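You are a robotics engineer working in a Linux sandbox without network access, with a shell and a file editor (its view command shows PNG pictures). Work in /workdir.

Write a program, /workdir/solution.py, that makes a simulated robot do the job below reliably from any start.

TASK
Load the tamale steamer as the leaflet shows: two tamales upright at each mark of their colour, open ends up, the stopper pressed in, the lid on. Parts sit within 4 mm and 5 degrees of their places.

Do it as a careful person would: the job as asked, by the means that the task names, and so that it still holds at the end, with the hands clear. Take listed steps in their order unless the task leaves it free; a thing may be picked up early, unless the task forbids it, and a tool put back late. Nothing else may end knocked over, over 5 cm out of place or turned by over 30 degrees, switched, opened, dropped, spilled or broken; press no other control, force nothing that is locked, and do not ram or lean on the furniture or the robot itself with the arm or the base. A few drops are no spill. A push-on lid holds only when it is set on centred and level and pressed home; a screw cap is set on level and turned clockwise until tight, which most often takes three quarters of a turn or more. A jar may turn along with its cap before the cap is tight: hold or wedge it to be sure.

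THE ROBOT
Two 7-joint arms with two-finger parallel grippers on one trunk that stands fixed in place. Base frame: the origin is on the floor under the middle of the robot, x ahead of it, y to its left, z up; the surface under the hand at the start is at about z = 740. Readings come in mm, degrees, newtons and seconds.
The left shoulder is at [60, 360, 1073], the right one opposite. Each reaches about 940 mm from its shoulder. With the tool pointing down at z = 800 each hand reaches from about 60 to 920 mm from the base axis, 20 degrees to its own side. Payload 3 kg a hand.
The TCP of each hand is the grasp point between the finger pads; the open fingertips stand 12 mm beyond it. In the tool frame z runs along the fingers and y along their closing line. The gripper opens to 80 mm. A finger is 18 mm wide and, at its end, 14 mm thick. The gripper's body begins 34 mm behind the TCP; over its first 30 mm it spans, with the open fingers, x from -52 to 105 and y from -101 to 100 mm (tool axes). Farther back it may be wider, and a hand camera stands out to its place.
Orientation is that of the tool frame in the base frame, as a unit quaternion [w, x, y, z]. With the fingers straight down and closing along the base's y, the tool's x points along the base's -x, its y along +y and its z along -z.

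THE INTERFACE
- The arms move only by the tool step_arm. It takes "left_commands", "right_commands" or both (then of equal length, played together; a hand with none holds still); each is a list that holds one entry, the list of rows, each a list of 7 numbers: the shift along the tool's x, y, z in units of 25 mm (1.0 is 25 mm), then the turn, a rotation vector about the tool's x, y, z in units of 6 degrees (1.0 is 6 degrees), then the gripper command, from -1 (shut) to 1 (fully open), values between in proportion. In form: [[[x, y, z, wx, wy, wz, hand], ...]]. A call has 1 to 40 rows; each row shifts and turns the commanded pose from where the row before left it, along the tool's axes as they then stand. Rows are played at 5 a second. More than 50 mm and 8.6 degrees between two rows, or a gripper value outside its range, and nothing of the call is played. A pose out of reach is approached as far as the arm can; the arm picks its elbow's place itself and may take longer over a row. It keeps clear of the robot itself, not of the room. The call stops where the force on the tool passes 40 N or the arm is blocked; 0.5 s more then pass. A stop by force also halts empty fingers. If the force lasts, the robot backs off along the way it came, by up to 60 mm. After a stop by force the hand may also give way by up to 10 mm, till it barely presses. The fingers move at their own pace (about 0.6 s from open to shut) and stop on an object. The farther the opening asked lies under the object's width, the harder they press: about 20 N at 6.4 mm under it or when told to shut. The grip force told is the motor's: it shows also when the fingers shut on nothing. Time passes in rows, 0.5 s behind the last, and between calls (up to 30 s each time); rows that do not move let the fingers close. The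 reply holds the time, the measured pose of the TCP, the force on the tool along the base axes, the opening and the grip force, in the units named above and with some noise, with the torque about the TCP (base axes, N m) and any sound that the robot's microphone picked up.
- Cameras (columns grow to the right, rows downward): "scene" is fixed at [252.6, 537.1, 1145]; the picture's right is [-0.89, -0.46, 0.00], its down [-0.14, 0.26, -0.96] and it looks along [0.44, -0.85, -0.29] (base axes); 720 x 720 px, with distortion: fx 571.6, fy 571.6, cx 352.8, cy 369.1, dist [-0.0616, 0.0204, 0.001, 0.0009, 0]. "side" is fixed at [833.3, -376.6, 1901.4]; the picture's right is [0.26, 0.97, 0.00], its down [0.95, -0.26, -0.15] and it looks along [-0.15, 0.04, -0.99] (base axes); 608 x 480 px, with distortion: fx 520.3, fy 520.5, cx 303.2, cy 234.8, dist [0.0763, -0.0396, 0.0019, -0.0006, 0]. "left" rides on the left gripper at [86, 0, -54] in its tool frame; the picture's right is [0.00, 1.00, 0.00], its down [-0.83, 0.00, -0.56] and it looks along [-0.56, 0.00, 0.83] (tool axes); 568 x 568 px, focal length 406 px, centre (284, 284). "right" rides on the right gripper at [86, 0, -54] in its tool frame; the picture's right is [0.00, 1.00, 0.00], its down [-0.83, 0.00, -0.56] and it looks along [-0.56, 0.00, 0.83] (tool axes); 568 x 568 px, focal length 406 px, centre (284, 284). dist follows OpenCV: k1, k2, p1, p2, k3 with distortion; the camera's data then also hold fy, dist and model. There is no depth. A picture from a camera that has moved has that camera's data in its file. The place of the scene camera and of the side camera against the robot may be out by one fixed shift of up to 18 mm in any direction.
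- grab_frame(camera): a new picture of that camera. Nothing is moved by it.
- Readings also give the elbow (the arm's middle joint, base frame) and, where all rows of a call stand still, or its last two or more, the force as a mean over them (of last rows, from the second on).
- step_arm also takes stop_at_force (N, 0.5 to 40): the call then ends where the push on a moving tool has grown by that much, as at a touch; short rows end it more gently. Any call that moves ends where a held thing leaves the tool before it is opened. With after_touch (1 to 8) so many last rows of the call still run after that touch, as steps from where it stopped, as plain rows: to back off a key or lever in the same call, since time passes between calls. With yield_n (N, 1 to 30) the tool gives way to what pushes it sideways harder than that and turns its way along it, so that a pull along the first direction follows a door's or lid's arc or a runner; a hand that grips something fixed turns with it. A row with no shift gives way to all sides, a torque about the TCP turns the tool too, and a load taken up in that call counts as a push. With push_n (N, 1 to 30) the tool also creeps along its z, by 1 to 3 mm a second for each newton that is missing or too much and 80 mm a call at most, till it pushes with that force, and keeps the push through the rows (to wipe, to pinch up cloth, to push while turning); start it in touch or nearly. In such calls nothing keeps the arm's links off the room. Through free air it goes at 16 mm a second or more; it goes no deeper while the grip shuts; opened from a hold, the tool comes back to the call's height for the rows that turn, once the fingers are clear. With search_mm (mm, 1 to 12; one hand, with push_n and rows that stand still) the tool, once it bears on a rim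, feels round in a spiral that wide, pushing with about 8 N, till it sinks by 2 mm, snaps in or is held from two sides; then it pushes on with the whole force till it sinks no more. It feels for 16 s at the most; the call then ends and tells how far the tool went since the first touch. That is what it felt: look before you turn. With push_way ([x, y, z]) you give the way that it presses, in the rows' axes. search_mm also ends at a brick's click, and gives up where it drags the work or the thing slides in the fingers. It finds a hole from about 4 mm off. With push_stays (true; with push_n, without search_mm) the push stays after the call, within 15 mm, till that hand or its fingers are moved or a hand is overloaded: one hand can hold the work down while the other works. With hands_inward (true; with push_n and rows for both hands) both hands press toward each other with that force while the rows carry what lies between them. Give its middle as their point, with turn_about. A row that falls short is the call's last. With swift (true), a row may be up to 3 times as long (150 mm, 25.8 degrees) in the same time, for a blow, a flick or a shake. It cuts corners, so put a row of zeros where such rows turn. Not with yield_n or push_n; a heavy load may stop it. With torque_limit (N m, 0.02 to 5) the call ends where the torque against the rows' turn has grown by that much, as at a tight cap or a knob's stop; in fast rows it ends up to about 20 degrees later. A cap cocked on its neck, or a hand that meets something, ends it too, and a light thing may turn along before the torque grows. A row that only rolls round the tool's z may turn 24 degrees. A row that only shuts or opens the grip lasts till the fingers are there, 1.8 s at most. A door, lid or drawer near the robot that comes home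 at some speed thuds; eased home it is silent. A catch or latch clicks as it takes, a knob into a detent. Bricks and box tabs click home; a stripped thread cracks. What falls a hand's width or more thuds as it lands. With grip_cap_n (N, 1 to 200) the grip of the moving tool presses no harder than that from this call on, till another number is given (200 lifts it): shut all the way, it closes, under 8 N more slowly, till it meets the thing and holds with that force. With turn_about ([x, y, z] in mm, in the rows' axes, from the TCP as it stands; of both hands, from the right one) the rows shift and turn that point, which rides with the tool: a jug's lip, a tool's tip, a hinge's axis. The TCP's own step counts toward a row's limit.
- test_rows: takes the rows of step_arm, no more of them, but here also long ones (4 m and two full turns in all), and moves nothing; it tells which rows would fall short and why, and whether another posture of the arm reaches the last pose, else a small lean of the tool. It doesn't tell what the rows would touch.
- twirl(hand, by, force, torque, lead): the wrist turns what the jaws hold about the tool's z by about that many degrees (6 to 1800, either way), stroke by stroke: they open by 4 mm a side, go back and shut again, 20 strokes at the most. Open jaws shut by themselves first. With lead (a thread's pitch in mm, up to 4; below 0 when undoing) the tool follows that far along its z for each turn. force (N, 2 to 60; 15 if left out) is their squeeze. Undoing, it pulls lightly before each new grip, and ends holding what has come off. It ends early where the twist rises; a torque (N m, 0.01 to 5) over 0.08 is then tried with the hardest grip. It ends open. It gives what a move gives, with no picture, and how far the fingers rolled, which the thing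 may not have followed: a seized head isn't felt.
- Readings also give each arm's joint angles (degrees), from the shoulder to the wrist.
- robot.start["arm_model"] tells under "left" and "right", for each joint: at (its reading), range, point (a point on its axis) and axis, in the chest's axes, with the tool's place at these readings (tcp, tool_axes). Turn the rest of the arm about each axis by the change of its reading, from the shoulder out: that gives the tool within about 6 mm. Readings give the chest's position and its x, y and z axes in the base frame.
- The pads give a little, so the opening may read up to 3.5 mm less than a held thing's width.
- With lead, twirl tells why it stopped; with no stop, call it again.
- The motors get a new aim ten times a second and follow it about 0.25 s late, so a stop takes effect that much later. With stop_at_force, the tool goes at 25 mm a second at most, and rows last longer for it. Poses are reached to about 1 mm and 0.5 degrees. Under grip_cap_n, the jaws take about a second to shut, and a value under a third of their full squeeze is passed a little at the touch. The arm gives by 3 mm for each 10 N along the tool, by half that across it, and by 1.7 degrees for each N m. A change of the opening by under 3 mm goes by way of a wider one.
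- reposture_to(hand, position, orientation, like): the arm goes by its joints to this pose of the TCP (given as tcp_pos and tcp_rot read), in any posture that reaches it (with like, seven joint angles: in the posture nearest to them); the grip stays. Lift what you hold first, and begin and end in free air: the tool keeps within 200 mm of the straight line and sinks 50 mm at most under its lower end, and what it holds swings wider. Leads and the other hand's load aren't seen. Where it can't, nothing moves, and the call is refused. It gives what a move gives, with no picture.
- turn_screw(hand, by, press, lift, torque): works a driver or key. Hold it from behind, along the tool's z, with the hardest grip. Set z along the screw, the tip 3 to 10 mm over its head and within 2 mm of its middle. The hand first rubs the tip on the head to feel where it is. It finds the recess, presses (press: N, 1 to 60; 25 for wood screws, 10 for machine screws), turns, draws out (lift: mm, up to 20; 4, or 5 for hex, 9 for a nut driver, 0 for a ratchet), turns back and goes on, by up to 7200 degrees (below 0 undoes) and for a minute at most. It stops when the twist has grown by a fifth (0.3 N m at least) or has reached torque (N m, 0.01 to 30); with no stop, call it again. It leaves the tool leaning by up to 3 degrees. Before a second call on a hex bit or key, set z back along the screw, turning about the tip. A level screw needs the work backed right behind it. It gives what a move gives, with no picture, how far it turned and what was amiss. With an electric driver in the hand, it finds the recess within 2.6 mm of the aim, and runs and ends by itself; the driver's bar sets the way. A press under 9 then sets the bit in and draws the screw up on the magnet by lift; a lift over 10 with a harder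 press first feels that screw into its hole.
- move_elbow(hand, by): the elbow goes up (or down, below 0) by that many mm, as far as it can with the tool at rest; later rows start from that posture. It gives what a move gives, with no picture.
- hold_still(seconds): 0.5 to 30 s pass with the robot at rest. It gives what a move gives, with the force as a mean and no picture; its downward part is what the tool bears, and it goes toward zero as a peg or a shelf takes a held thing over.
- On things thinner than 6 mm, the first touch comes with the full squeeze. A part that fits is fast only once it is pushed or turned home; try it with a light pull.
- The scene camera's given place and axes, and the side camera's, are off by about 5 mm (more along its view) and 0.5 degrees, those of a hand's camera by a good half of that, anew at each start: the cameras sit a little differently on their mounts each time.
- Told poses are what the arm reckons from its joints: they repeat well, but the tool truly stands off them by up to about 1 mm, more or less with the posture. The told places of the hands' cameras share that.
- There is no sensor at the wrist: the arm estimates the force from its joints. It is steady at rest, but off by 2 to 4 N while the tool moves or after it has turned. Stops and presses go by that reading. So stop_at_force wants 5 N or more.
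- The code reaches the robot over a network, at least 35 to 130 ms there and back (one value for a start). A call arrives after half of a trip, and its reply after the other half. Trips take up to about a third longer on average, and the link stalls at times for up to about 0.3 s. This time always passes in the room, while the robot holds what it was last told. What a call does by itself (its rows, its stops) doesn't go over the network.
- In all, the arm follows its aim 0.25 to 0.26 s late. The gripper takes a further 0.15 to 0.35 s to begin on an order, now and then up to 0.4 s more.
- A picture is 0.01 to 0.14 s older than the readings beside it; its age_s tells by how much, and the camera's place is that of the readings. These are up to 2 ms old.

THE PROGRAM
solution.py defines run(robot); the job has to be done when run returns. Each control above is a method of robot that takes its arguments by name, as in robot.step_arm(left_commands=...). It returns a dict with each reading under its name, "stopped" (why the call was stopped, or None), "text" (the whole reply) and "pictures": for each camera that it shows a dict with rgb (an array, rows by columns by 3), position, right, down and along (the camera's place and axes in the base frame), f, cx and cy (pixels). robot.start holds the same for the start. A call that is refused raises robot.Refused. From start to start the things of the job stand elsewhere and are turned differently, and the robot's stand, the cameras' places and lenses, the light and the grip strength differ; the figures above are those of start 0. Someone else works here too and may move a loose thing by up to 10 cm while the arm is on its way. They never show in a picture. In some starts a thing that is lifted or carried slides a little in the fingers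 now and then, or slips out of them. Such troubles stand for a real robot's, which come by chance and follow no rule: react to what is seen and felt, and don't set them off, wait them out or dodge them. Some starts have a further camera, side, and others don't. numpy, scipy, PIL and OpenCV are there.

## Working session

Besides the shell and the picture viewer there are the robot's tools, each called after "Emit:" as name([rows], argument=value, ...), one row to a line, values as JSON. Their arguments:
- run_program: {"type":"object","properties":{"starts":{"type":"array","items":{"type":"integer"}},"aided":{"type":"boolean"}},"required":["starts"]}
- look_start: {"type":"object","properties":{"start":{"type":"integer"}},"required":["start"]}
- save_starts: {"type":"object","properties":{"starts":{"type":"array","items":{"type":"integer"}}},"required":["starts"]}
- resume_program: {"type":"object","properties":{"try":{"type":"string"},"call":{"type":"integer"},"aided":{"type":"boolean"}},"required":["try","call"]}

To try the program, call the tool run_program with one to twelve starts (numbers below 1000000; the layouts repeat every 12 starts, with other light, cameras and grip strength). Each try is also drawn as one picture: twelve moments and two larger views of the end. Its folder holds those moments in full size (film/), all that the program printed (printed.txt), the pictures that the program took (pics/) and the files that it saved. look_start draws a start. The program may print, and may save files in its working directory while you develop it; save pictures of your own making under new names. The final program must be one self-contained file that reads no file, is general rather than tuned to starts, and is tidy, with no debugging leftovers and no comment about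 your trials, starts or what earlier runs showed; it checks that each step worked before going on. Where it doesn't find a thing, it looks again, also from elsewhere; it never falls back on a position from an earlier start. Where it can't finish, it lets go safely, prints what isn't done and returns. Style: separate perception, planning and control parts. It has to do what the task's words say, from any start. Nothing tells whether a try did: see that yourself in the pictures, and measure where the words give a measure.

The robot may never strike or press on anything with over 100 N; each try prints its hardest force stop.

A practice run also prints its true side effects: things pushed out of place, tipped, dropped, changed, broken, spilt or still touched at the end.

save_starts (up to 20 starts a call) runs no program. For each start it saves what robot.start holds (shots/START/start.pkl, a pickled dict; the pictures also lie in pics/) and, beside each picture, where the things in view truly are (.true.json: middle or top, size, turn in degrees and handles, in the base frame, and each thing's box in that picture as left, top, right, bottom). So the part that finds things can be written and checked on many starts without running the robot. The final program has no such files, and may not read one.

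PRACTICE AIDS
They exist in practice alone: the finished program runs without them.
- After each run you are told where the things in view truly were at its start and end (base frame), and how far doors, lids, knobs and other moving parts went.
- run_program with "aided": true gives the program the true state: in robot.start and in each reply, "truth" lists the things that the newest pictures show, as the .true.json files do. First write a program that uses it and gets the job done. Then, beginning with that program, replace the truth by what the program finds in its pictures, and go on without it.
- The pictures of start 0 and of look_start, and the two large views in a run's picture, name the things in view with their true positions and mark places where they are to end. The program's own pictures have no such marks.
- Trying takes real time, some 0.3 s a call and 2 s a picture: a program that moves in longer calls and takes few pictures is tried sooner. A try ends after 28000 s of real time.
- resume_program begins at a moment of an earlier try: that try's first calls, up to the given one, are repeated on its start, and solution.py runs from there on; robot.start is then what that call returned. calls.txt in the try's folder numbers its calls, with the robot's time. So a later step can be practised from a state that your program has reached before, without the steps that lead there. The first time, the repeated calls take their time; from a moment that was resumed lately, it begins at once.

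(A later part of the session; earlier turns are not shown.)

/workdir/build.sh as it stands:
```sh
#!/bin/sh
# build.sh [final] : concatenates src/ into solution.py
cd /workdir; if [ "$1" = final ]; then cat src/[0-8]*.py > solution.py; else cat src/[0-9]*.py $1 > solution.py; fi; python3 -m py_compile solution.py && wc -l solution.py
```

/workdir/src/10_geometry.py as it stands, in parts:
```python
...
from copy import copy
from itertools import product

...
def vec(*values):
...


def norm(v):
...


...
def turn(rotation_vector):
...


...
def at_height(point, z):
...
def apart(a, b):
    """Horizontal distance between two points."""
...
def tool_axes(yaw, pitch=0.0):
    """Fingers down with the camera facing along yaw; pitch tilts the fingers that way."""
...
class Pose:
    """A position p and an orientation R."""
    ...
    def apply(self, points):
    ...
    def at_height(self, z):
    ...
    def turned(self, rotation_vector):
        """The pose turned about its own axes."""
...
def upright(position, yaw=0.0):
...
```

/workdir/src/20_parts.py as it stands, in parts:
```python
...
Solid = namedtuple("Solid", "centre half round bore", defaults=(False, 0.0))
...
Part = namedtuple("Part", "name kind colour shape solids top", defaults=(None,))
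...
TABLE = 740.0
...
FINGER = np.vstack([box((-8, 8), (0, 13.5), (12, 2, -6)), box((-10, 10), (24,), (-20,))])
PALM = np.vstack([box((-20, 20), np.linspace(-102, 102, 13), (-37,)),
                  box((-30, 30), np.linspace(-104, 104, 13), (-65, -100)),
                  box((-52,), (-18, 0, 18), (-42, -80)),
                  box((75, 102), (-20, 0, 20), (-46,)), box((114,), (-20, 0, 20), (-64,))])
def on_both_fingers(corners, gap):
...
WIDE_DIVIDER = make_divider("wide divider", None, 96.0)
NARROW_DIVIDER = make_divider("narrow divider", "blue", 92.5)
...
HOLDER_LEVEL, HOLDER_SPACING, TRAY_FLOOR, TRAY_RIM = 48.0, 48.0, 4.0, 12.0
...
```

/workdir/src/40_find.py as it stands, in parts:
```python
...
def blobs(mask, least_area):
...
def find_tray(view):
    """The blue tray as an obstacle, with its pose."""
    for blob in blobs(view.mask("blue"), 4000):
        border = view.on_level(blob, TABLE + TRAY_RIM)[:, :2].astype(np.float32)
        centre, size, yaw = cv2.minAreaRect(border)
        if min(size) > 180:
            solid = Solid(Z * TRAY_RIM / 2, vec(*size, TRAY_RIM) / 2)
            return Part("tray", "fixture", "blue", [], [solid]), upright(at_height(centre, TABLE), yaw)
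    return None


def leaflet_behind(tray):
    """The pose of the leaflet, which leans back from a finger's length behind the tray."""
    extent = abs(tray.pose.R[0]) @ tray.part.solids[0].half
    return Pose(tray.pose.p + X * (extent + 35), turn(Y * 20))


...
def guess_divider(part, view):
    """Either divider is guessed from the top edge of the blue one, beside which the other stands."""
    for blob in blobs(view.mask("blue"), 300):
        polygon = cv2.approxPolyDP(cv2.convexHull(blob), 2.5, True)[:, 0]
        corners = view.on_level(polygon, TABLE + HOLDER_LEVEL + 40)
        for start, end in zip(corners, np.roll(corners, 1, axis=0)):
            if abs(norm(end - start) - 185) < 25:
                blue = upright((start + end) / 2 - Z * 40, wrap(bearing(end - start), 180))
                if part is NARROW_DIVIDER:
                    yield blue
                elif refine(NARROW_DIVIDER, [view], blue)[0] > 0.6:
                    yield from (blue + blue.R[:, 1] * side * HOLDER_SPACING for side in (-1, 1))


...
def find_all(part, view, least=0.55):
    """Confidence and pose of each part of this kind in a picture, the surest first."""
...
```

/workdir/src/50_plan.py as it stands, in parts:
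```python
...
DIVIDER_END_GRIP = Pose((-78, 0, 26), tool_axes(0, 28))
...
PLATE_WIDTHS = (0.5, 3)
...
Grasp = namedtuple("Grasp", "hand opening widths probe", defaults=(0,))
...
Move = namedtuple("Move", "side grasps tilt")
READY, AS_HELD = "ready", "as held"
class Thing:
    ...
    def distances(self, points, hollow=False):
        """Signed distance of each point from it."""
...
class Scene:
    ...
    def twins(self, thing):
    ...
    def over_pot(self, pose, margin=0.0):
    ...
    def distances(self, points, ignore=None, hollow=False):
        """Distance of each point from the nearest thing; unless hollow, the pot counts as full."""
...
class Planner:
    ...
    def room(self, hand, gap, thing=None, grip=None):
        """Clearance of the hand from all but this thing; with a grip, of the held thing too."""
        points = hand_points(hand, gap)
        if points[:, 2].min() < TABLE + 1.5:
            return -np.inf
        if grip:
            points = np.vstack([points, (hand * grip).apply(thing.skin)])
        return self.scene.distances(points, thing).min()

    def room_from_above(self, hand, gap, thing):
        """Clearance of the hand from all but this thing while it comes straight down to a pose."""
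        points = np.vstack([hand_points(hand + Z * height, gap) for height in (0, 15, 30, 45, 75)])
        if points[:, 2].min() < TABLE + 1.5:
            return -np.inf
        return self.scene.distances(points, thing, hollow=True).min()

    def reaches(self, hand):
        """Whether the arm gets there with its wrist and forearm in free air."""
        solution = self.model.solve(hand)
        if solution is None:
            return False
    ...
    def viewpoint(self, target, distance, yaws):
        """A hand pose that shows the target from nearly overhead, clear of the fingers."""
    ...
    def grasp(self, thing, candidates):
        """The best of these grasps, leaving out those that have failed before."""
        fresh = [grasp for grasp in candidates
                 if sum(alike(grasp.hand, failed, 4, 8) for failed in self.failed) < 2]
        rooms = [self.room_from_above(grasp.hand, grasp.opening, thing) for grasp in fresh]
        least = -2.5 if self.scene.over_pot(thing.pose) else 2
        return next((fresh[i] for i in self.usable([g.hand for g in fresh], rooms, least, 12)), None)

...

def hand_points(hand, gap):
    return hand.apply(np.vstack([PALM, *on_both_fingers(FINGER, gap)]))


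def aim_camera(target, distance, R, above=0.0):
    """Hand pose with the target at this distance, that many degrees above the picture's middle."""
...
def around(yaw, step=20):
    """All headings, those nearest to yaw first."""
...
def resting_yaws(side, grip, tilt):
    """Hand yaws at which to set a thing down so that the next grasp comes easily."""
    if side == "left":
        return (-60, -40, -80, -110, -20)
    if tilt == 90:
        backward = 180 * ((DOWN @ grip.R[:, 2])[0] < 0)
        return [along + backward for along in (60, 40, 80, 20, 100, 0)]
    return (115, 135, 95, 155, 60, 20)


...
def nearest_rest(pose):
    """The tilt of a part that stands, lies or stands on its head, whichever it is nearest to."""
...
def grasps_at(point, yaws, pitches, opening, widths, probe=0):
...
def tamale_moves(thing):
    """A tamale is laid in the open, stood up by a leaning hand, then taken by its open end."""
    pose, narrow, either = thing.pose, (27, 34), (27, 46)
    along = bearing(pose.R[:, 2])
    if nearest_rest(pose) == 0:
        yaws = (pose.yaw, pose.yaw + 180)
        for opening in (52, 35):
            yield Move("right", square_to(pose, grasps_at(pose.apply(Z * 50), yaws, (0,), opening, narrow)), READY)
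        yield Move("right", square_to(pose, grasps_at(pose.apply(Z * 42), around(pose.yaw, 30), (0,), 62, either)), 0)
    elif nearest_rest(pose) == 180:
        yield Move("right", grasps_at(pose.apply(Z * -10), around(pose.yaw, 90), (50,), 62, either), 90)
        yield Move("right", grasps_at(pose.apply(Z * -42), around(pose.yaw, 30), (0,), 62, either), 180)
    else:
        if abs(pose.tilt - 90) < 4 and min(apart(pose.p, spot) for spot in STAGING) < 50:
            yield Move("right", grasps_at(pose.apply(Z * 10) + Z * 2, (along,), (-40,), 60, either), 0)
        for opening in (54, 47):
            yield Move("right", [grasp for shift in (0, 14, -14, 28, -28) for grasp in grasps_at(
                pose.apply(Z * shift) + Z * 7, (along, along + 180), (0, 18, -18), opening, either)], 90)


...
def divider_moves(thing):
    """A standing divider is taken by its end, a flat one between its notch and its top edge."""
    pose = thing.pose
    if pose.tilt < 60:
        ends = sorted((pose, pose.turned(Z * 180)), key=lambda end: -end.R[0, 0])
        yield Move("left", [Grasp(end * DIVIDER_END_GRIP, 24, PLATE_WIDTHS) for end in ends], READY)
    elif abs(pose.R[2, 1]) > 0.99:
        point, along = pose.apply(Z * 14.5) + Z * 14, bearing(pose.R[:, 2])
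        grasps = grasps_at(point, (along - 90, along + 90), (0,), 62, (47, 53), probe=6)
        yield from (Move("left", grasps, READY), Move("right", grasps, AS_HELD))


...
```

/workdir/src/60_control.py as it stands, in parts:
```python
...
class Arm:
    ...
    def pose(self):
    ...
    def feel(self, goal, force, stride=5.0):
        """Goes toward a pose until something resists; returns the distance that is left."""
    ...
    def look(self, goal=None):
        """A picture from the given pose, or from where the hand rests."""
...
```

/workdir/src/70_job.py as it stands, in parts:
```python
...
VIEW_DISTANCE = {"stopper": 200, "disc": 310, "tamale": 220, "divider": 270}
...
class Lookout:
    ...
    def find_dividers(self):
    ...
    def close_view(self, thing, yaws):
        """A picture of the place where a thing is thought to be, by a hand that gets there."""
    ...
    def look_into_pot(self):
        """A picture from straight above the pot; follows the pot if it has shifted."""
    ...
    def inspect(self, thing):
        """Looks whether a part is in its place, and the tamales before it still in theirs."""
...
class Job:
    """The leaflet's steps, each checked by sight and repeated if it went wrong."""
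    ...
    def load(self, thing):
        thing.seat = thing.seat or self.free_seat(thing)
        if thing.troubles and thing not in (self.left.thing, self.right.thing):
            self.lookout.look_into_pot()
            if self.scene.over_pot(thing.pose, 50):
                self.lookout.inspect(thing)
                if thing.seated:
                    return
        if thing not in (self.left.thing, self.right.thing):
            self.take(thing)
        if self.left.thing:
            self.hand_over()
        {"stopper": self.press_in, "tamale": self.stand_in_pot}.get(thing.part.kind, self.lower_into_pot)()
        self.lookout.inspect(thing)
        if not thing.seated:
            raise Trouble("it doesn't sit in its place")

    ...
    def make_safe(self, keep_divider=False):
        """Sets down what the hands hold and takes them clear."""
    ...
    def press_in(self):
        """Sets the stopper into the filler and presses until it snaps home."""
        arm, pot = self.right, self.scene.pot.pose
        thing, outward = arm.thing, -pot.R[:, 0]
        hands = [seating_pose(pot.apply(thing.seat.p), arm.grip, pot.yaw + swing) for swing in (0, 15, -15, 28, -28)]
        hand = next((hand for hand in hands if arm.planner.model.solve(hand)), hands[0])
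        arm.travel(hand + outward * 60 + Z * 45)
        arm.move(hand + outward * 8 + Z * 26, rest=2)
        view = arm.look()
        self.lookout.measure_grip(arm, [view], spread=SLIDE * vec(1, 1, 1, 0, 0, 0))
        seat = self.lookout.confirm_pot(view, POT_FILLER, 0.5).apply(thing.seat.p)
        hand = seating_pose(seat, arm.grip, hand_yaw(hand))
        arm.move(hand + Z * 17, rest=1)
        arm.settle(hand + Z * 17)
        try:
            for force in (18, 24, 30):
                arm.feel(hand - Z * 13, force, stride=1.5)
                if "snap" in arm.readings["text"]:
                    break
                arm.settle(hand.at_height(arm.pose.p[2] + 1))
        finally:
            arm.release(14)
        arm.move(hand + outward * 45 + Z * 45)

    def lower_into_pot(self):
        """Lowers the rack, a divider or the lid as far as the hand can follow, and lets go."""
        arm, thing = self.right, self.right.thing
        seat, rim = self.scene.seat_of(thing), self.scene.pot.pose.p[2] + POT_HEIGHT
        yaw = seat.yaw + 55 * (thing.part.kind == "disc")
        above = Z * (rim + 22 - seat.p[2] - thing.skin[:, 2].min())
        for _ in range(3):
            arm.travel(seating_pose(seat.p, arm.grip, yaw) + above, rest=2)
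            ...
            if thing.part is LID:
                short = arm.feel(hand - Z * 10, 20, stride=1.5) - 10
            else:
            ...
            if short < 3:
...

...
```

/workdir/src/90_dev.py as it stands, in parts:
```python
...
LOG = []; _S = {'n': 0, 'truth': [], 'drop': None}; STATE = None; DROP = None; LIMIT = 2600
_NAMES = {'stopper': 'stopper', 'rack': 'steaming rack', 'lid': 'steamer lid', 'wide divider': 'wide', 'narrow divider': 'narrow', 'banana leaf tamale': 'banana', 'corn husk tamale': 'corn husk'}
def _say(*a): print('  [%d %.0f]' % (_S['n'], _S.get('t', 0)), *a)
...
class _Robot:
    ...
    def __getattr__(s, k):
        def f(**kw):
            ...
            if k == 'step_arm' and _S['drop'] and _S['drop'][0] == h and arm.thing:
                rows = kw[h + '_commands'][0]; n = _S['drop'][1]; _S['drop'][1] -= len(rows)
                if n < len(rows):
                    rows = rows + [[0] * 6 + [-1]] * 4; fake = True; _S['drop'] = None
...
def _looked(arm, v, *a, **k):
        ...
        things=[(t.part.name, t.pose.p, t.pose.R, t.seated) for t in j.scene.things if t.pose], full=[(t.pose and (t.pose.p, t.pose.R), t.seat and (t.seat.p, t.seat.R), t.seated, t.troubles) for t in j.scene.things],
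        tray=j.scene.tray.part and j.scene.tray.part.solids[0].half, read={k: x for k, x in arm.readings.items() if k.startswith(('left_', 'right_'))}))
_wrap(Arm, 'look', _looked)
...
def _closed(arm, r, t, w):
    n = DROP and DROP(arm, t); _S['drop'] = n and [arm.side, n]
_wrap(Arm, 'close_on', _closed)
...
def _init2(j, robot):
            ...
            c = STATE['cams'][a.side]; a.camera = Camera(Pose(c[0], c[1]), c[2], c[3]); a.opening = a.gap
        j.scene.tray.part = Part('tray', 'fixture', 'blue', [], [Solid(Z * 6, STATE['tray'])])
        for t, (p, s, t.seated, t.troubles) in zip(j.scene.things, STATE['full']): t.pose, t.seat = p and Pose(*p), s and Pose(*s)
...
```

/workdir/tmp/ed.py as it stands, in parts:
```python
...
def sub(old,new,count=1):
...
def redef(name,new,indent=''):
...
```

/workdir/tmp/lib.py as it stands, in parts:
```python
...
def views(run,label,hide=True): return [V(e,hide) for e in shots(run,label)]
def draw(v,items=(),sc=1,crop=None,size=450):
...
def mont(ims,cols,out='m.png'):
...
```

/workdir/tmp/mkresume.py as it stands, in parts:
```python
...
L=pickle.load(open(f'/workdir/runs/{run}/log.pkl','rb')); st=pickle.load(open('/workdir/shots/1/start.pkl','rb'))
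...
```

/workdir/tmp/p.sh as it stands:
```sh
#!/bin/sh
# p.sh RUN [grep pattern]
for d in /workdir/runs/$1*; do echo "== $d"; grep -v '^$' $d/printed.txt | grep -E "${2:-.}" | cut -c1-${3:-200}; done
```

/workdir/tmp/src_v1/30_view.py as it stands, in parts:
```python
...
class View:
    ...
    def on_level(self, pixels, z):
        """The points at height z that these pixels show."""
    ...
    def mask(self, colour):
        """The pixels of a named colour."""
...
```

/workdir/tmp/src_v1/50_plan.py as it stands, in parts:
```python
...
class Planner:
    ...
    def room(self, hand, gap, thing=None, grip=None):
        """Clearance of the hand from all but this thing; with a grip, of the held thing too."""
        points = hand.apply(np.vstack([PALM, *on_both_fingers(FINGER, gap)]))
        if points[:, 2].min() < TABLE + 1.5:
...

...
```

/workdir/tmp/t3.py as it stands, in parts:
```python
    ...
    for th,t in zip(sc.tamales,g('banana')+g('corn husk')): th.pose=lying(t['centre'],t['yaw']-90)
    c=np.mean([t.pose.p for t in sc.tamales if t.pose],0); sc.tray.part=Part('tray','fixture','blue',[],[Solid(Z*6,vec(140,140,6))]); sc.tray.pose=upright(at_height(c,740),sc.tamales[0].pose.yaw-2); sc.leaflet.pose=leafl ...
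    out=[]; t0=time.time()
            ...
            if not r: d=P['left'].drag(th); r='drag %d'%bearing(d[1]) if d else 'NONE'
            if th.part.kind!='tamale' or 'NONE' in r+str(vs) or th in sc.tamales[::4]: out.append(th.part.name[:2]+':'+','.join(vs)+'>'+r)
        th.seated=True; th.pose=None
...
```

```bash
cd /workdir/tmp && cat > e4.py <<'EOF'
from ed import *
redef('room_from_above','''
    def room_from_above(self, hand, gap, thing):
        """Clearance from all but this thing on the way down to a pose; the fingers' counts threefold."""
        heights = vec(0, 15, 30, 45, 75)[:, None, None] * Z
        palm, fingers = ((hand.apply(points) + heights).reshape(-1, 3)
                         for points in (PALM, np.vstack(on_both_fingers(FINGER, gap))))
        if min(palm[:, 2].min(), fingers[:, 2].min()) < TABLE + 1.5:
            return -np.inf
        return min(weight * self.scene.distances(points, thing, hollow=True).min()
                   for weight, points in ((1, palm), (3, fingers)))
''','    ')
sub('points = hand_points(hand, gap)','points = hand.apply(np.vstack([PALM, *on_both_fingers(FINGER, gap)]))')
sub('''def hand_points(hand, gap):
    return hand.apply(np.vstack([PALM, *on_both_fingers(FINGER, gap)]))


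''','')
sub('least = -2.5 if self.scene.over_pot(thing.pose) else 2','least = -6 if self.scene.over_pot(thing.pose) else 3')
sub('''            solid = Solid(Z * TRAY_RIM / 2, vec(*size, TRAY_RIM) / 2)
            return Part("tray", "fixture", "blue", [], [solid]), upright(at_height(centre, TABLE), yaw)''','''            half = vec(*size, TRAY_RIM) / 2
            rims = [Solid((half - 3) * side + half * Z, np.where(side, 3, half)) for side in (X, -X, Y, -Y)]
            return Part("tray", "fixture", "blue", [], rims), upright(at_height(centre, TABLE), yaw)''')
sub('''            yield Move("right", [grasp for shift in (0, 14, -14, 28, -28) for grasp in grasps_at(
                pose.apply(Z * shift) + Z * 7, (along, along + 180), (0, 18, -18), opening, either)], 90)''','''            choices = product((0, 18, -18, 36, -36), (0, 14, -14, 28, -28, 40, -40))
            yield Move("right", [grasp for pitch, shift in choices for grasp in grasps_at(
                pose.apply(Z * shift) + Z * 7, (along, along + 180), (pitch,), opening, either)], 90)''')
sub('''        ends = sorted((pose, pose.turned(Z * 180)), key=lambda end: -end.R[0, 0])
        yield Move("left", [Grasp(end * DIVIDER_END_GRIP, 24, PLATE_WIDTHS) for end in ends], READY)''','''        for end in sorted((pose, pose.turned(Z * 180)), key=lambda end: -end.R[0, 0]):
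            yield Move("left", [Grasp(end * DIVIDER_END_GRIP, 24, PLATE_WIDTHS)], READY)''')
EOF
python3 e4.py; sed -i "s/if th.part.kind!='tamale' or 'NONE' in r+str(vs) or th in sc.tamales\[::4\]:/if th is sc.wide or 'NONE' in r+str(vs) or (th.part.kind=='tamale' and not r.endswith('\/0')):/; s/\[Solid(Z\*6,vec(140,140,6))\]/[Solid(137*e+Z*6,np.where(e,3,vec(140,140,6))) for e in (X,-X,Y,-Y)]/" t3.py; python3 t3.py | cut -c1-150
cd ..; sed -i "s/tray=j.scene.tray.part and j.scene.tray.part.solids\[0\].half/tray=j.scene.tray.part and [tuple(s) for s in j.scene.tray.part.solids]/; s/\[Solid(Z \* 6, STATE\['tray'\])\]/[Solid(*s) for s in STATE['tray']]/" src/90_dev.py; ./build.sh
```

```text
0 wi:l82,l37>l2/28 1s
1 wi:l92,l47>l12/28 1s
2 wi:l44,l-1>l-36/28 1s
3 wi:l77,l32>l-3/28 1s
4 wi:l66,l51>l16/27 2s
5 wi:l79,l34>l-1/28 co:r104,r-176>r4/17 1s
6 wi:l75,l30>l-5/27 1s
7 wi:l62,l47>l12/28 1s
8 wi:l64,l49>l14/28 2s
9 wi:l59,l44>l9/28 2s
10 wi:l75,l59>l25/28 co:r102,r121>r1/36 1s
11 wi:l88,l43>l8/28 co:r95,r175>r-5/35 1s
1749 solution.py
```

```bash
cd /workdir/tmp && python3 - <<'EOF'
from ed import *
sub('    extent = abs(tray.pose.R[0]) @ tray.part.solids[0].half\n','''    ahead = tray.pose.R[0]
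    extent = max(ahead @ rim.centre + abs(ahead) @ rim.half for rim in tray.part.solids)
''')
EOF
python3 t3.py | grep co: | cut -c1-150; cd ..; ./build.sh
```

```text
5 wi:l79,l34>l-1/28 co:r104,r-176>r4/17 2s
10 wi:l75,l59>l25/28 co:r102,r121>r1/36 2s
11 wi:l88,l43>l8/28 co:r95,r175>r-5/35 2s
1750 solution.py
```

Emit:
run_program(starts=[10,21], aided=true)

```text
start 10: the program ran to its end; ended at 1547 s after 860 calls; force stops 0; side effects: none; picture: runs/017_start10/film.png
truly, at the start (base frame, mm): steaming rack middle [434.0, -112.0, 769.0], turned -22.0 degrees; wide divider middle [789.0, 161.0, 788.0], turned 25.0 degrees; narrow divider middle [769.0, 205.0, 788.0], turned 25.0 degrees; banana leaf tamale middle [610.0, -431.0, 760.0], turned -87.0 degrees; banana leaf tamale middle [741.0, -502.0, 760.0], turned -91.0 degrees; corn husk tamale middle [611.0, -501.0, 760.0], turned -88.0 degrees; corn husk tamale middle [613.0, -641.0, 760.0], turned -90.0 degrees; banana leaf tamale middle [612.0, -569.0, 760.0], turned -87.0 degrees; banana leaf tamale middle [743.0, -640.0, 760.0], turned -91.0 degrees; corn husk tamale middle [740.0, -430.0, 760.0], turned -88.0 degrees; corn husk tamale middle [742.0, -570.0, 760.0], turned -90.0 degrees; steamer lid middle [861.0, -11.0, 766.0], turned -86.0 degrees; filler stopper middle [586.0, -175.0, 754.0], turned 82.0 degrees; cone strainer middle [160.0, -645.0, 765.0], turned -180.0 degrees; steamer pot middle [747.0, -240.0, 820.0], turned -90.0 degrees; divider holder middle [779.0, 183.0, 751.0], turned 25.0 degrees
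truly, at the end (base frame, mm): steaming rack middle [763.0, -241.0, 773.0], turned -12.0 degrees; wide divider middle [765.0, -241.0, 816.0], turned -90.0 degrees; narrow divider middle [764.0, -240.0, 816.0], turned 180.0 degrees; banana leaf tamale middle [706.0, -216.0, 828.0], turned 135.0 degrees; banana leaf tamale middle [738.0, -183.0, 828.0], turned 135.0 degrees; corn husk tamale middle [821.0, -216.0, 828.0], turned 45.0 degrees; corn husk tamale middle [706.0, -265.0, 828.0], turned 45.0 degrees; banana leaf tamale middle [822.0, -265.0, 828.0], turned 136.0 degrees; banana leaf tamale middle [788.0, -298.0, 828.0], turned 136.0 degrees; corn husk tamale middle [789.0, -183.0, 828.0], turned 44.0 degrees; corn husk tamale middle [739.0, -299.0, 828.0], turned 45.0 degrees; steamer lid middle [764.0, -241.0, 918.0], turned -83.0 degrees; filler stopper middle [638.0, -240.0, 792.0], turned 157.0 degrees; crank nut middle [545.0, 380.0, 748.0], turned -90.0 degrees; mill crank middle [547.0, 493.0, 777.0], turned -87.0 degrees; corn hopper middle [650.0, 370.0, 767.0], turned -90.0 degrees

start 21: the program ran to its end; ended at 1377 s after 707 calls; force stops 0; side effects: none; picture: runs/017_start21/film.png
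truly, at the start (base frame, mm): steaming rack middle [396.0, -89.0, 769.0], turned -1.0 degrees; wide divider middle [818.0, 134.0, 788.0], turned 9.0 degrees; narrow divider middle [811.0, 181.0, 788.0], turned 9.0 degrees; banana leaf tamale middle [613.0, -451.0, 760.0], turned -102.0 degrees; banana leaf tamale middle [721.0, -552.0, 760.0], turned -106.0 degrees; corn husk tamale middle [596.0, -518.0, 760.0], turned -103.0 degrees; corn husk tamale middle [562.0, -654.0, 760.0], turned -105.0 degrees; banana leaf tamale middle [580.0, -584.0, 760.0], turned -102.0 degrees; banana leaf tamale middle [688.0, -686.0, 760.0], turned -106.0 degrees; corn husk tamale middle [739.0, -483.0, 760.0], turned -103.0 degrees; corn husk tamale middle [705.0, -618.0, 760.0], turned -105.0 degrees; steamer lid middle [875.0, -20.0, 766.0], turned -90.0 degrees; filler stopper middle [589.0, -360.0, 754.0], turned 59.0 degrees; steamer pot middle [747.0, -240.0, 820.0], turned -90.0 degrees; tamale tray middle [650.0, -568.0, 746.0], turned -104.0 degrees
truly, at the end (base frame, mm): steaming rack middle [766.0, -239.0, 773.0], turned 10.0 degrees; wide divider middle [766.0, -240.0, 816.0], turned -90.0 degrees; narrow divider middle [766.0, -240.0, 816.0], turned 180.0 degrees; banana leaf tamale middle [708.0, -215.0, 828.0], turned 135.0 degrees; banana leaf tamale middle [823.0, -265.0, 828.0], turned 135.0 degrees; corn husk tamale middle [791.0, -182.0, 828.0], turned 43.0 degrees; corn husk tamale middle [707.0, -265.0, 828.0], turned 45.0 degrees; banana leaf tamale middle [742.0, -181.0, 828.0], turned 134.0 degrees; banana leaf tamale middle [791.0, -298.0, 828.0], turned 135.0 degrees; corn husk tamale middle [824.0, -216.0, 828.0], turned 46.0 degrees; corn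 husk tamale middle [741.0, -298.0, 828.0], turned 45.0 degrees; steamer lid middle [766.0, -242.0, 918.0], turned -70.0 degrees; filler stopper middle [640.0, -239.0, 792.0], turned 110.0 degrees; crank nut middle [545.0, 380.0, 748.0], turned -90.0 degrees; mill crank middle [547.0, 493.0, 777.0], turned -87.0 degrees; corn hopper middle [650.0, 370.0, 767.0], turned -90.0 degrees
```

```bash
cd /workdir; tmp/p.sh 017_start10 . 175 | grep -v STEP | head -90; tmp/p.sh 017_start21 'Loading|!!|lid|search|locate|steamer|False' 175 | head -40
```

```text
== /workdir/runs/017_start10
  [23 42] pot [ 764.4 -240.   739.7] 0.0 [ 0.2 -0.1  2.1  0.  -0.1  0. ] dict_values([[135, 315], [45, 225]]) ['holder', 'wide divider', 'narrow divider']
  [51 88] grip stoppe [ 630.9 -239.5  819.9] yaw 70 tilt 0.1 err [-0.1 -0.5 -0.1] (157.0 0) [ 4.4 -0.   7.4] sup 0.91
  [51 88] confirm [ 1.  -0.7 -0.3] sup 1.00
  [54 94] !! step_arm right [638.0, -240.8, 800.4] [-2.7, -1.0, 0.1]  ['heard: snap']
  [58 98] judge stoppe True [-0.3 -0.9  0. ] [0. 0. 0.] sup 0.66 pot [ 764.4 -240.   739.7] 0.0  0.0 err [-0.9 -1.  -0.5] (157.0 0)
  [71 120] grip rack [ 765.6 -239.6  951.8] yaw 9 tilt 0.1 err [ 0.6 -0.6  1.8] (-12.0 0) [-0.6  0.1 57.2] sup 0.82
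  [82 139] judge rack True [ 0.3 -0.2  6.8] [-0.5 -0.9  0. ] sup 0.80 pot [ 764.3 -239.9  741.6] 0.1  1.0 ERR [0.2 0.1 8.3] (-12.0 0)
  [84 146] search wide divider
  [97 169] grip wide d [589.7 -11.  937.9] yaw -50 tilt 0.4 err [-0.3 -1.  -0.1] (-50.0 0) [-56.   -0.4  61.9] sup 0.90
  [107 185] grip wide d [ 765.2 -238.4  965.6] yaw -90 tilt 0.3 err [-0.8  1.6  1.6] (-90.0 0) [-17.2   0.2  35.3] sup 0.82
  [115 202] judge wide d True [-1.  -0.5  1.2] [0. 0. 0.] sup 0.89 pot [ 763.8 -240.9  739.4] 0.1  0.0 err [-1.7  0.   0.6] (-90.0 0)
  [115 202] search narrow divider
  [129 226] grip narrow [589.8  -9.4 938.7] yaw -50 tilt 0.1 err [-0.2  0.6 -0.3] (-50.0 0) [-56.9   0.   60.7] sup 0.96
  [140 244] grip narrow [ 760.8 -242.5  961. ] yaw 180 tilt 0.1 err [-1.2 -0.5 -1. ] (180.0 0) [-14.    0.2  37.2] sup 0.84
  [152 266] judge narrow True [-0.9  0.5  1.3] [ 0.   0.  -0.1] sup 0.83 pot [ 763.9 -241.   739.1] 0.2  0.0 err [-0.9 -0.5  0.4] (-180.0 0)
  [195 346] grip banana [ 706.4 -217.3  972.1] yaw 134 tilt 0.1 err [-0.6 -0.3 -0.9] (135.0 1) [-0.2  0.2 51. ] sup 0.53
  [195 346] confirm [ 0.3 -0.5  0.5] sup 0.78
  [212 369] judge banana True [0.5 1.3 0. ] [ 0.   0.  -1.5] sup 0.90 pot [ 763.8 -241.3  739.3] 0.1  0.0 err [-1.4 -0.5 -0.7] (135.0 0)
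  [263 468] grip banana [ 738.6 -183.6  972.8] yaw 135 tilt 0.3 err [-0.4 -0.6  0.8] (135.0 1) [ 0.3  0.1 49.8] sup 0.43
  [263 468] confirm [0.3 0.5 0.6] sup 0.79
  [283 494] judge banana True [ 1.6 -0.2  0. ] [0.  0.  1.7] sup 0.92 pot [ 764.  -240.7  739.3] 0.1  0.0 err [-0.6  0.3 -0.7] (135.0 0)
  [328 581] grip banana [ 821.7 -266.1  974.6] yaw 135 tilt 0.1 err [-0.3 -1.1  0.6] (136.0 0) [ 0.3 -0.  49.5] sup 0.47
  [328 581] confirm [ 0.4 -0.5  0.7] sup 0.91
  [344 603] judge banana True [-0.4  1.4  0. ] [0.  0.  0.5] sup 0.91 pot [ 763.8 -240.7  739.3] 0.1  0.0 err [-0.6  0.3 -0.7] (136.0 0)
  [394 696] grip banana [ 789.3 -297.2  973.2] yaw 136 tilt 0.1 err [-0.7 -0.2  0.2] (136.0 1) [ 0.   0.4 50.2] sup 0.47
  [394 696] confirm [ 0.5 -0.4  0.9] sup 0.92
  [411 719] judge banana True [-0.7 -1.6  0. ] [0.  0.  1.3] sup 0.92 pot [ 764.  -240.7  739.4] 0.1  0.0 err [-1.  -0.2 -0.6] (136.0 0)
  [451 807] grip corn h [ 788.5 -182.   972.1] yaw 45 tilt 0.2 err [-0.5 -0.   0.1] (45.0 0) [-0.6  0.1 50. ] sup 0.87
  [451 807] confirm [ 0.5 -0.2  0.4] sup 0.80
  [463 827] judge corn h True [0.7 1.3 0. ] [ 0.   0.  -1.8] sup 0.95 pot [ 763.9 -240.6  739.4] 0.2  0.0 err [-1.3  0.8 -0.6] (45.0 0)
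  [507 911] grip corn h [ 822.  -214.6  972.1] yaw 45 tilt 0.4 err [-0.  -0.6  0.1] (45.0 1) [-0.3 -0.2 49. ] sup 0.78
  [507 911] confirm [ 0.8 -0.6  0.5] sup 0.78
  [518 930] judge corn h True [ 0.1 -0.3  0. ] [ 0.   0.  -0.3] sup 0.96 pot [ 763.8 -240.7  739.5] 0.2  0.0 err [-1.2 -0.2 -0.5] (45.0 0)
  [563 1015] grip corn h [ 740.2 -297.1  973.7] yaw 46 tilt 0.2 err [-0.8 -0.1 -0.3] (46.0 1) [ 0.2 -0.3 50.8] sup 0.80
  [563 1015] confirm [ 0.5 -0.2  0.4] sup 0.92
  [575 1034] judge corn h True [1.5 1.7 0. ] [ 0.   0.  -0.4] sup 0.81 pot [ 763.9 -240.6  739.3] 0.2  0.0 err [-1.3 -0.8 -0.7] (46.0 0)
  [621 1120] grip corn h [ 706.8 -265.   971.6] yaw 45 tilt 0.3 err [-0.2 -1.   0.6] (45.0 0) [-0.1  0.1 48.6] sup 0.83
  [621 1120] confirm [ 0.6 -0.4  0.6] sup 0.93
  [632 1139] judge corn h True [ 0.8 -1.5  0. ] [0.  0.  0.2] sup 0.94 pot [ 763.4 -240.5  739.5] -0.2  0.0 err [-1.2 -0.2 -0.5] (45.0 0)
  [636 1148] drag lid [859.8 -11.5 764.4] yaw -0 tilt 0.0 err [-1.2 -0.5 -1.6] (-86.0 0)
  [681 1241] grip lid [ 762.5 -240.6  946.1] yaw -4 tilt 0.5 err [-0.5  0.4 -1.9] (-84.0 0) [-1.3  0.7 47. ] sup 0.83
  [684 1248] !! step_arm right [763.7, -241.9, 936.4] [-4.6, -1.9, 13.0]  []
Loading the lid: the right hand fell short of its aim.
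  [691 1264] search pot
Loading the lid: the pot is nowhere to be seen.
  [715 1303] search pot
Loading the lid: the pot is nowhere to be seen.
  [740 1348] search pot
Loading the lid: the pot is nowhere to be seen.
  [764 1388] search pot
Loading the lid: the pot is nowhere to be seen.
  [788 1426] search pot
Loading the lid: the pot is nowhere to be seen.
  [814 1473] search pot
Loading the lid: the pot is nowhere to be seen.
  [838 1512] search pot
Loading the lid: the pot is nowhere to be seen.
Not in place: lid.
== /workdir/runs/017_start21
  [49 91] !! step_arm right [639.3, -239.9, 804.5] [-1.4, -0.3, 0.9]  []
  [52 95] !! step_arm right [639.5, -240.7, 804.3] [0.2, -0.4, 0.8]  []
  [57 102] !! step_arm right [639.9, -240.6, 801.9] [-2.0, 1.4, -1.4]  ['heard: snap']
  [116 214] locate narrow [811.4 184.7 790.3] yaw 9 tilt 0.0 ERR [1.4 1.7 2.3] (9.0 0) score 1.00
  [274 512] !! step_arm right [720.7, -552.8, 816.9] [1.8, -2.6, 1.0] [-25.  44.  10.  93. -10.  44.   6.] ['stopped in row 4 (right hand): the held thing left the tool; the c
Loading the banana leaf tamale: the banana leaf tamale slipped out of the right hand.
  [283 533] locate banana [ 720.7 -551.5  760.3] yaw -106 tilt 90.0 err [-1.3 -0.5  0.3] (-106.0 90) score 0.85
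  [296 559] locate banana [500.9 -59.4 756.6] yaw -30 tilt 89.9 err [-0.1 -0.4  0.6] (-30.0 90) score 0.88
  [313 595] locate banana [499.3 -60.1 793.1] yaw 25 tilt 0.2 err [-0.7 -0.1  1.1] (25.0 0) score 0.85
  [421 795] !! step_arm right [502.1, -61.7, 837.1] [0.0, -1.2, -0.2] [ -38.   60.   62.  117.   -8.   53. -110.] ['stopped in row 16 (right hand): the held thing left the too
Loading the corn husk tamale: the corn husk tamale slipped out of the right hand.
  [433 826] locate corn h [481.1 -18.3 756.4] yaw 28 tilt 90.0 err [ 0.1 -1.3  0.4] (28.0 90) score 0.96
  [452 864] locate corn h [498.6 -60.1 792.7] yaw 27 tilt 0.3 err [-0.4 -0.1  0.7] (25.0 0) score 0.92
  [602 1156] !! step_arm right [503.0, -63.5, 835.1] [-0.6, -5.6, 0.1] [-46.  60.  65. 131. -22.  27. -82.] ['stopped in row 15 (right hand): the held thing left the tool; the
Loading the corn husk tamale: the corn husk tamale slipped out of the right hand.
  [612 1182] locate corn h [501.7 -24.2 756.3] yaw 4 tilt 90.0 err [-0.3 -1.2  0.3] (4.0 90) score 0.89
  [628 1218] locate corn h [499.9 -59.7 791.8] yaw 24 tilt 0.3 err [-0.1 -0.7 -0.2] (25.0 0) score 0.89
  [651 1253] STEP lid 
  [655 1262] drag lid [874.4 -20.7 764.3] yaw -1 tilt 0.0 err [-0.6 -0.7 -1.7] (-90.0 0)
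  [697 1357] grip lid [ 765.3 -239.3  947.2] yaw 15 tilt 0.6 err [ 0.3  1.7 -0.8] (-70.0 0) [-2.6  0.8 46.6] sup 0.69
  [699 1363] !! step_arm right [765.1, -242.8, 938.2] [0.1, -1.6, 0.3]  []
  [705 1371] judge lid True [ 0.  -2.   2.1] [-0.  0. -0.] sup 0.97 pot [ 765.5 -240.4  740.1] -0.4  0.0 err [-0.5 -0.3  1.2] (-70.0 0)
The steamer is loaded.
```

```bash
cd /workdir/tmp && cat > t4.py <<'EOF'
from lib import *
vs=views('017_start10','find_dividers')+views('017_start10','search')[:2]
ims=[]
for v in vs:
    r=[find_all(p,v,.3) for p in (NARROW_DIVIDER,WIDE_DIVIDER)]
    print([[ (round(s,2),p.p.round()) for s,p in x] for x in r])
    im=draw(v,[(p.shape,q) for p,x in zip((NARROW_DIVIDER,WIDE_DIVIDER),r) for s,q in x],sc=.7)
    m=cv2.resize(v.mask('blue').astype(np.uint8),im.shape[:2])>0; im[m^ndimage.binary_erosion(m)]=(0,0,255); ims.append(im)
mont(ims,3)
EOF
python3 t4.py
```

```text
[[], []]
[[], []]
[[], []]
[[], []]
[[(1.0, array([769., 204., 788.]))], [(0.84, array([788., 161., 788.])), (0.5, array([756., 250., 788.]))]]
[[(1.0, array([769., 204., 787.]))], [(0.49, array([755., 250., 788.])), (0.35, array([793., 159., 788.]))]]
```

View /workdir/tmp/m.png

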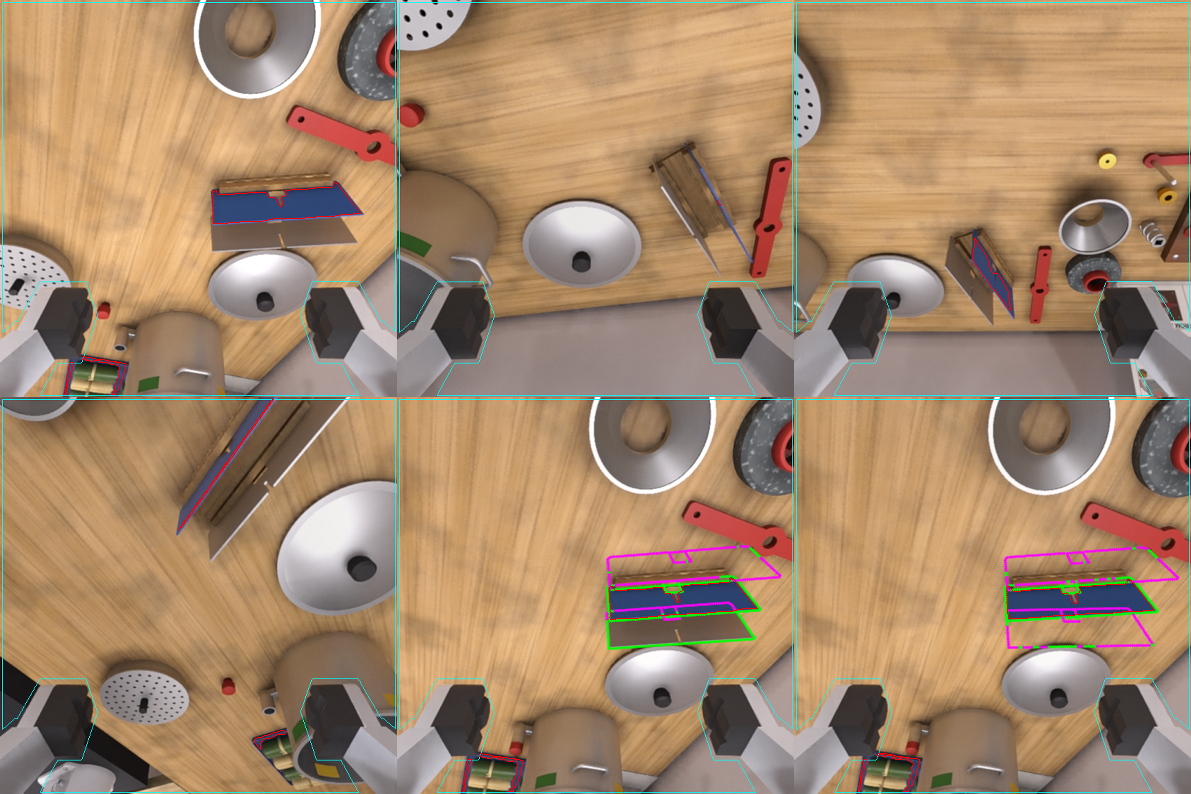

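```bash
cd /workdir; for r in 007_start0 011_start0 011_start21 012_start21 013_start21; do echo == $r; grep -E "left the tool|slipped" runs/$r/printed.txt | sed -E "s/stopped in //; s/\(right hand\): the held thing//; s/; the c.*//" | cut -c1-150; done; python3 - <<'EOF'
import sys; sys.path.insert(0,'/workdir/tmp')
from lib import *
v=views('017_start10','find_dividers')[0]
for blob in blobs(v.mask("blue"),300):
    pg=cv2.approxPolyDP(cv2.convexHull(blob),2.5,True)[:,0]; c=v.on_level(pg,828); print(pg.astype(int).tolist(),np.linalg.norm(c-np.roll(c,1,0),axis=1).round())
EOF
```

```text
== 007_start0
   !! 789.8 [ 499.8 -170.   820.8] ['row 19  left the tool
LOST tamale row 19  left the tool
== 011_start0
  [24 44] !! step_arm right [542.2, -234.5, 834.2] [  21.   18.   -2.  134.  135.   10. -144.] ['row 9  left the tool
stopper: the stopper slipped out of the right hand
  [54 93] !! step_arm right [759.5, -275.4, 949.2] [ 33.  39. -33.  86.  23.  61. -51.] ['row 12  left the tool
rack: the rack slipped out of the right hand
== 011_start21
  [77 140] !! step_arm right [500.0, -60.1, 833.9] [ 21.  21.  13. 131. -10.  29.  -4.] ['heard: thud', 'row 13  left the tool
clearing the right hand: the rack slipped out of the right hand
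  [134 253] !! step_arm right [598.4, -127.4, 946.8] [ 10.  16.  14. 118.  -5.  47. -18.] ['row 8  left the tool
rack: the rack slipped out of the right hand
== 012_start21
  [55 92] !! step_arm right [616.3, -180.6, 980.4] [  7.  12.  11. 117.  -3.  52. -31.] ['heard: thud', 'row 12  left the tool
rack: the rack slipped out of the right hand
== 013_start21
  [158 284] !! step_arm right [503.7, -59.5, 829.4] [  37.   22.   -5.  129.   46.   33. -120.] ['row 13  left the tool
banana leaf tamale 1: the banana leaf tamale slipped out of the right hand
  [383 709] !! step_arm right [505.3, -52.0, 812.4] [ 27.  43.  14.  94. -22.  83.  -8.] ['row 4  left the tool
banana leaf tamale 3: the banana leaf tamale slipped out of the right hand
  [490 926] !! step_arm right [604.1, -187.4, 1020.4] [ -5.   7.  23. 118.  -3.  56. -72.] ['heard: thud', 'row 9  left the tool
banana leaf tamale 4: the banana leaf tamale slipped out of the right hand
[[119, 510], [180, 520], [176, 541], [165, 564], [158, 564], [117, 514]] [ 12.  82.  63.  81.  11. 156.]
[[515, 303], [479, 309], [307, 320], [303, 276], [307, 272], [480, 261]] [ 59.  30. 148.  46.   5. 138.]
```

```bash
cd /workdir/tmp && python3 - <<'EOF'
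from ed import *
sub('for start, end in zip(corners, np.roll(corners, 1, axis=0)):','for start, end in combinations(corners, 2):')
sub('import product','import combinations, product')
sub('for force in (18, 24, 30):','for force in (22, 30, 35):')
sub('arm.feel(hand - Z * 13, force','arm.feel(hand - Z * 15, force')
sub('short = arm.feel(hand - Z * 10, 20, stride=1.5) - 10','short = arm.feel(hand - Z * 16, 18, stride=1.5) - 16')
sub('return (115, 135, 95, 155, 60, 20)','return (155, 135, 115, 95, 60, 20)')
sub('''            self.lookout.look_into_pot()
            if self.scene.over_pot(thing.pose, 50):
                self.lookout.inspect(thing)
                if thing.seated:
                    return
''','''            if self.scene.over_pot(thing.pose, 50):
                self.lookout.inspect(thing)
                if thing.seated:
                    return
''')
sub('''                rows = kw[h + '_commands'][0]; n = _S['drop'][1]; _S['drop'][1] -= len(rows)
''','''                rows = kw[h + '_commands'][0]; p = arm.pose; n = 0
                for r in rows:
                    p = p * Pose(vec(*r[:3]) * 25, turn(vec(*r[3:6]) * 6)); _S['drop'][2] += norm(r[:3]) * 25
                    if _S['drop'][1](p.p, _S['drop'][2]): break
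                    n += 1
''')
sub("_S['drop'] = n and [arm.side, n]","_S['drop'] = n and [arm.side, n, 0]")
EOF
cat > camp.py <<'EOF'

_rng = np.random.default_rng(SEED); LIMIT = 9000
def DROP(arm, t):
    pot = _S['job'].scene.pot.pose.p; k = t.part.kind; u = _rng.uniform()
    near = lambda a, b: (lambda p, s: apart(p, pot) < a + (b - a) * u and p[2] > 900)
    if k == 'disc': return arm.side == 'right' and near(40, 200)
    if k == 'divider': return near(40, 230) if arm.side == 'right' else MODE == 'table' and (lambda p, s: s > 30 + 150 * u)
    if MODE == 'table': return lambda p, s: s > 60 + 170 * u
    _S['k'] = _S.get('k', 0) + (nearest_rest(t.pose) == 0)
    return nearest_rest(t.pose) == 0 and _S['k'] % 2 == 0 and near(50, 135)
def _run(robot):
    j = Job(robot); L = j.lookout; sc = j.scene
    if not sc.wide.pose: L.find_dividers()
    todo = [t for t in sc.parts if not t.seated]
    if MODE == 'table': todo.sort(key=lambda t: (t.part.kind == 'tamale') * (2000 - t.pose.p[0] + t.pose.p[1]))
    for t in todo[:COUNT]:
        for _ in range(3):
            try: j.load(t); break
            except j.mishaps as e:
                last = t.pose; j.make_safe()
                if 'slipped' not in str(e): print(e); break
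                L.look('right', aim_camera(sc.pot.pose.p, 355, tool_axes(120, -30), 4.3)) if sc.over_pot(last, 130) else L.close_view(t, around(45, 30))
                known = [o.pose.p for o in sc.twins(t) if o.pose]
                T = [x for x in _S['truth'] if _NAMES[t.part.name] in x['name']]
                if not T: print('not in view'); break
                x = max(T, key=lambda x: min([norm(x['centre'] - k) for k in known] + [999])); t.pose = Pose(x['centre'])
                def dataset():
                    for yaw in (-20, 60, 140):
                        for side in sorted(j.arms, reverse=t.part.kind != 'divider' or sc.over_pot(t.pose, 60)):
                            hand = j.arms[side].planner.viewpoint(t.pose.p, VIEW_DISTANCE[t.part.kind] + 30, around(yaw - 90 * (side == 'left'), 30))
                            if hand: L.look(side, hand); LOG[-1]['target'] = x; break
                dataset(); _say('LANDED', x['name'], x['centre'], x['yaw'], x['tilt'])
                if t.part.kind == 'tamale' or sc.over_pot(t.pose, 90) or x['tilt'] > 2: break
                t.pose = Pose(at_height(x['centre'], TABLE)) if t.part.kind == 'disc' else upright(x['centre'], x['yaw'])
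        if sc.over_pot(t.pose) and t.part.kind != 'tamale': t.seated = True
    j.make_safe()
EOF
(echo "SEED=1; MODE='table'; COUNT=12"; cat camp.py) > x.py; python3 mkresume.py 017_start10 58 x.py
```

```text
1792 solution.py
58 stopper
```

Emit:
resume_program(try="017_start10", call=58, aided=true)

```text
start 10: the program ran to its end; ended at 533 s after 229 calls; force stops 0; side effects: ts tamale6 was dropped, not set down; ts narrow was dropped, not set down; ts tamale1 was dropped, not set down; ts rack was dropped, not set down; picture: runs/018_start10/film.png
truly, at the start (base frame, mm): steaming rack middle [434.0, -112.0, 769.0], turned -22.0 degrees; wide divider middle [789.0, 161.0, 788.0], turned 25.0 degrees; narrow divider middle [769.0, 205.0, 788.0], turned 25.0 degrees; banana leaf tamale middle [610.0, -431.0, 760.0], turned -87.0 degrees; banana leaf tamale middle [741.0, -502.0, 760.0], turned -91.0 degrees; corn husk tamale middle [611.0, -501.0, 760.0], turned -88.0 degrees; corn husk tamale middle [613.0, -641.0, 760.0], turned -90.0 degrees; banana leaf tamale middle [612.0, -569.0, 760.0], turned -87.0 degrees; banana leaf tamale middle [743.0, -640.0, 760.0], turned -91.0 degrees; corn husk tamale middle [740.0, -430.0, 760.0], turned -88.0 degrees; corn husk tamale middle [742.0, -570.0, 760.0], turned -90.0 degrees; steamer lid middle [861.0, -11.0, 766.0], turned -86.0 degrees; filler stopper middle [586.0, -175.0, 754.0], turned 82.0 degrees; cone strainer middle [160.0, -645.0, 765.0], turned -180.0 degrees; steamer pot middle [747.0, -240.0, 820.0], turned -90.0 degrees; divider holder middle [779.0, 183.0, 751.0], turned 25.0 degrees
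truly, at the end (base frame, mm): steaming rack middle [409.0, -144.0, 769.0], turned 180.0 degrees; wide divider middle [798.0, 120.0, 753.0], turned 24.0 degrees; narrow divider middle [645.0, 13.0, 741.0], turned -25.0 degrees; banana leaf tamale middle [610.0, -431.0, 760.0], turned -87.0 degrees; banana leaf tamale middle [631.0, -302.0, 756.0], turned -120.0 degrees; corn husk tamale middle [600.0, -437.0, 792.0], turned -89.0 degrees; corn husk tamale middle [605.0, -605.0, 760.0], turned -87.0 degrees; banana leaf tamale middle [613.0, -559.0, 760.0], turned -85.0 degrees; banana leaf tamale middle [731.0, -626.0, 760.0], turned -91.0 degrees; corn husk tamale middle [740.0, -433.0, 760.0], turned -86.0 degrees; corn husk tamale middle [742.0, -570.0, 760.0], turned -90.0 degrees; steamer lid middle [861.0, -11.0, 766.0], turned -86.0 degrees; filler stopper middle [627.0, -240.0, 792.0], turned 162.0 degrees; crank nut middle [545.0, 380.0, 748.0], turned -90.0 degrees; mill crank middle [547.0, 493.0, 777.0], turned -87.0 degrees; corn hopper middle [650.0, 370.0, 767.0], turned -90.0 degrees
```

```bash
cd /workdir; tmp/p.sh 018 . 130 | grep -vE "STEP|thud|locate|grip" | head -50;  tmp/p.sh 017_start21 STEP | head -7
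```

```text
== /workdir/runs/018_start10
  [75 123] FAKE DROP [629.9, -240.0, 828.2]
  [87 151] LANDED filler stopper [627.0, -240.0, 792.0] 162.0 0
  [100 175] FAKE DROP [697.5, -215.7, 986.7]
  [111 196] LANDED steaming rack [409.0, -144.0, 769.0] 180.0 162
  [125 219] FAKE DROP [646.2, 96.9, 905.7]
  [136 240] LANDED wide divider [798.0, 120.0, 753.0] 24.0 72
  [145 257] FAKE DROP [556.1, 61.7, 956.2]
  [156 277] LANDED narrow divider [645.0, 13.0, 741.0] -25.0 90
  [161 288] drag lid [859.9 -11.5 764.3] yaw -0 tilt 0.0 err [-1.1 -0.5 -1.7] (-86.0 0)
  [172 311] FAKE DROP [634.5, -510.4, 866.9]
  [183 328] LANDED banana leaf tamale [731.0, -626.0, 760.0] -91.0 90
  [187 339] drag corn h [ 741.3 -570.1  760.2] yaw -90 tilt 90.0 err [-0.7 -0.1  0.2] (-90.0 90)
  [199 363] FAKE DROP [589.8, -492.3, 867.7]
  [210 380] LANDED corn husk tamale [605.0, -605.0, 760.0] -87.0 90
  [221 404] FAKE DROP [652.7, -380.0, 938.4]
  [232 422] LANDED banana leaf tamale [631.0, -302.0, 756.0] -120.0 90
  [236 432] drag banana [ 611.3 -558.   760.7] yaw -85 tilt 90.0 err [-0.7 -0.   0.7] (-86.0 90)
  [251 459] FAKE DROP [669.9, -367.2, 938.7]
  [262 480] LANDED corn husk tamale [740.0, -433.0, 760.0] -86.0 90
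  [274 506] FAKE DROP [538.1, -325.4, 868.2]
  [285 526] LANDED corn husk tamale [600.0, -437.0, 792.0] -89.0 90
== /workdir/runs/017_start21
  [17 34] STEP stopper 
  [61 106] STEP rack 
  [81 145] STEP wide divider 
  [111 204] STEP narrow divider 
  [151 280] STEP banana leaf tamale 
  [206 379] STEP banana leaf tamale 
```

```bash
cd /workdir/tmp && cat > t5.py <<'EOF'
from lib import *
vs=views(sys.argv[1],'dataset')
mont([draw(v,sc=.62) for v in vs[int(sys.argv[2])::3]],4)
EOF
python3 t5.py 018_start10 4; (echo "SEED=2; MODE='pot'; COUNT=8"; cat camp.py) > x.py; python3 mkresume.py 017_start21 152 x.py
```

```text
1792 solution.py
153 banana leaf tamale
```

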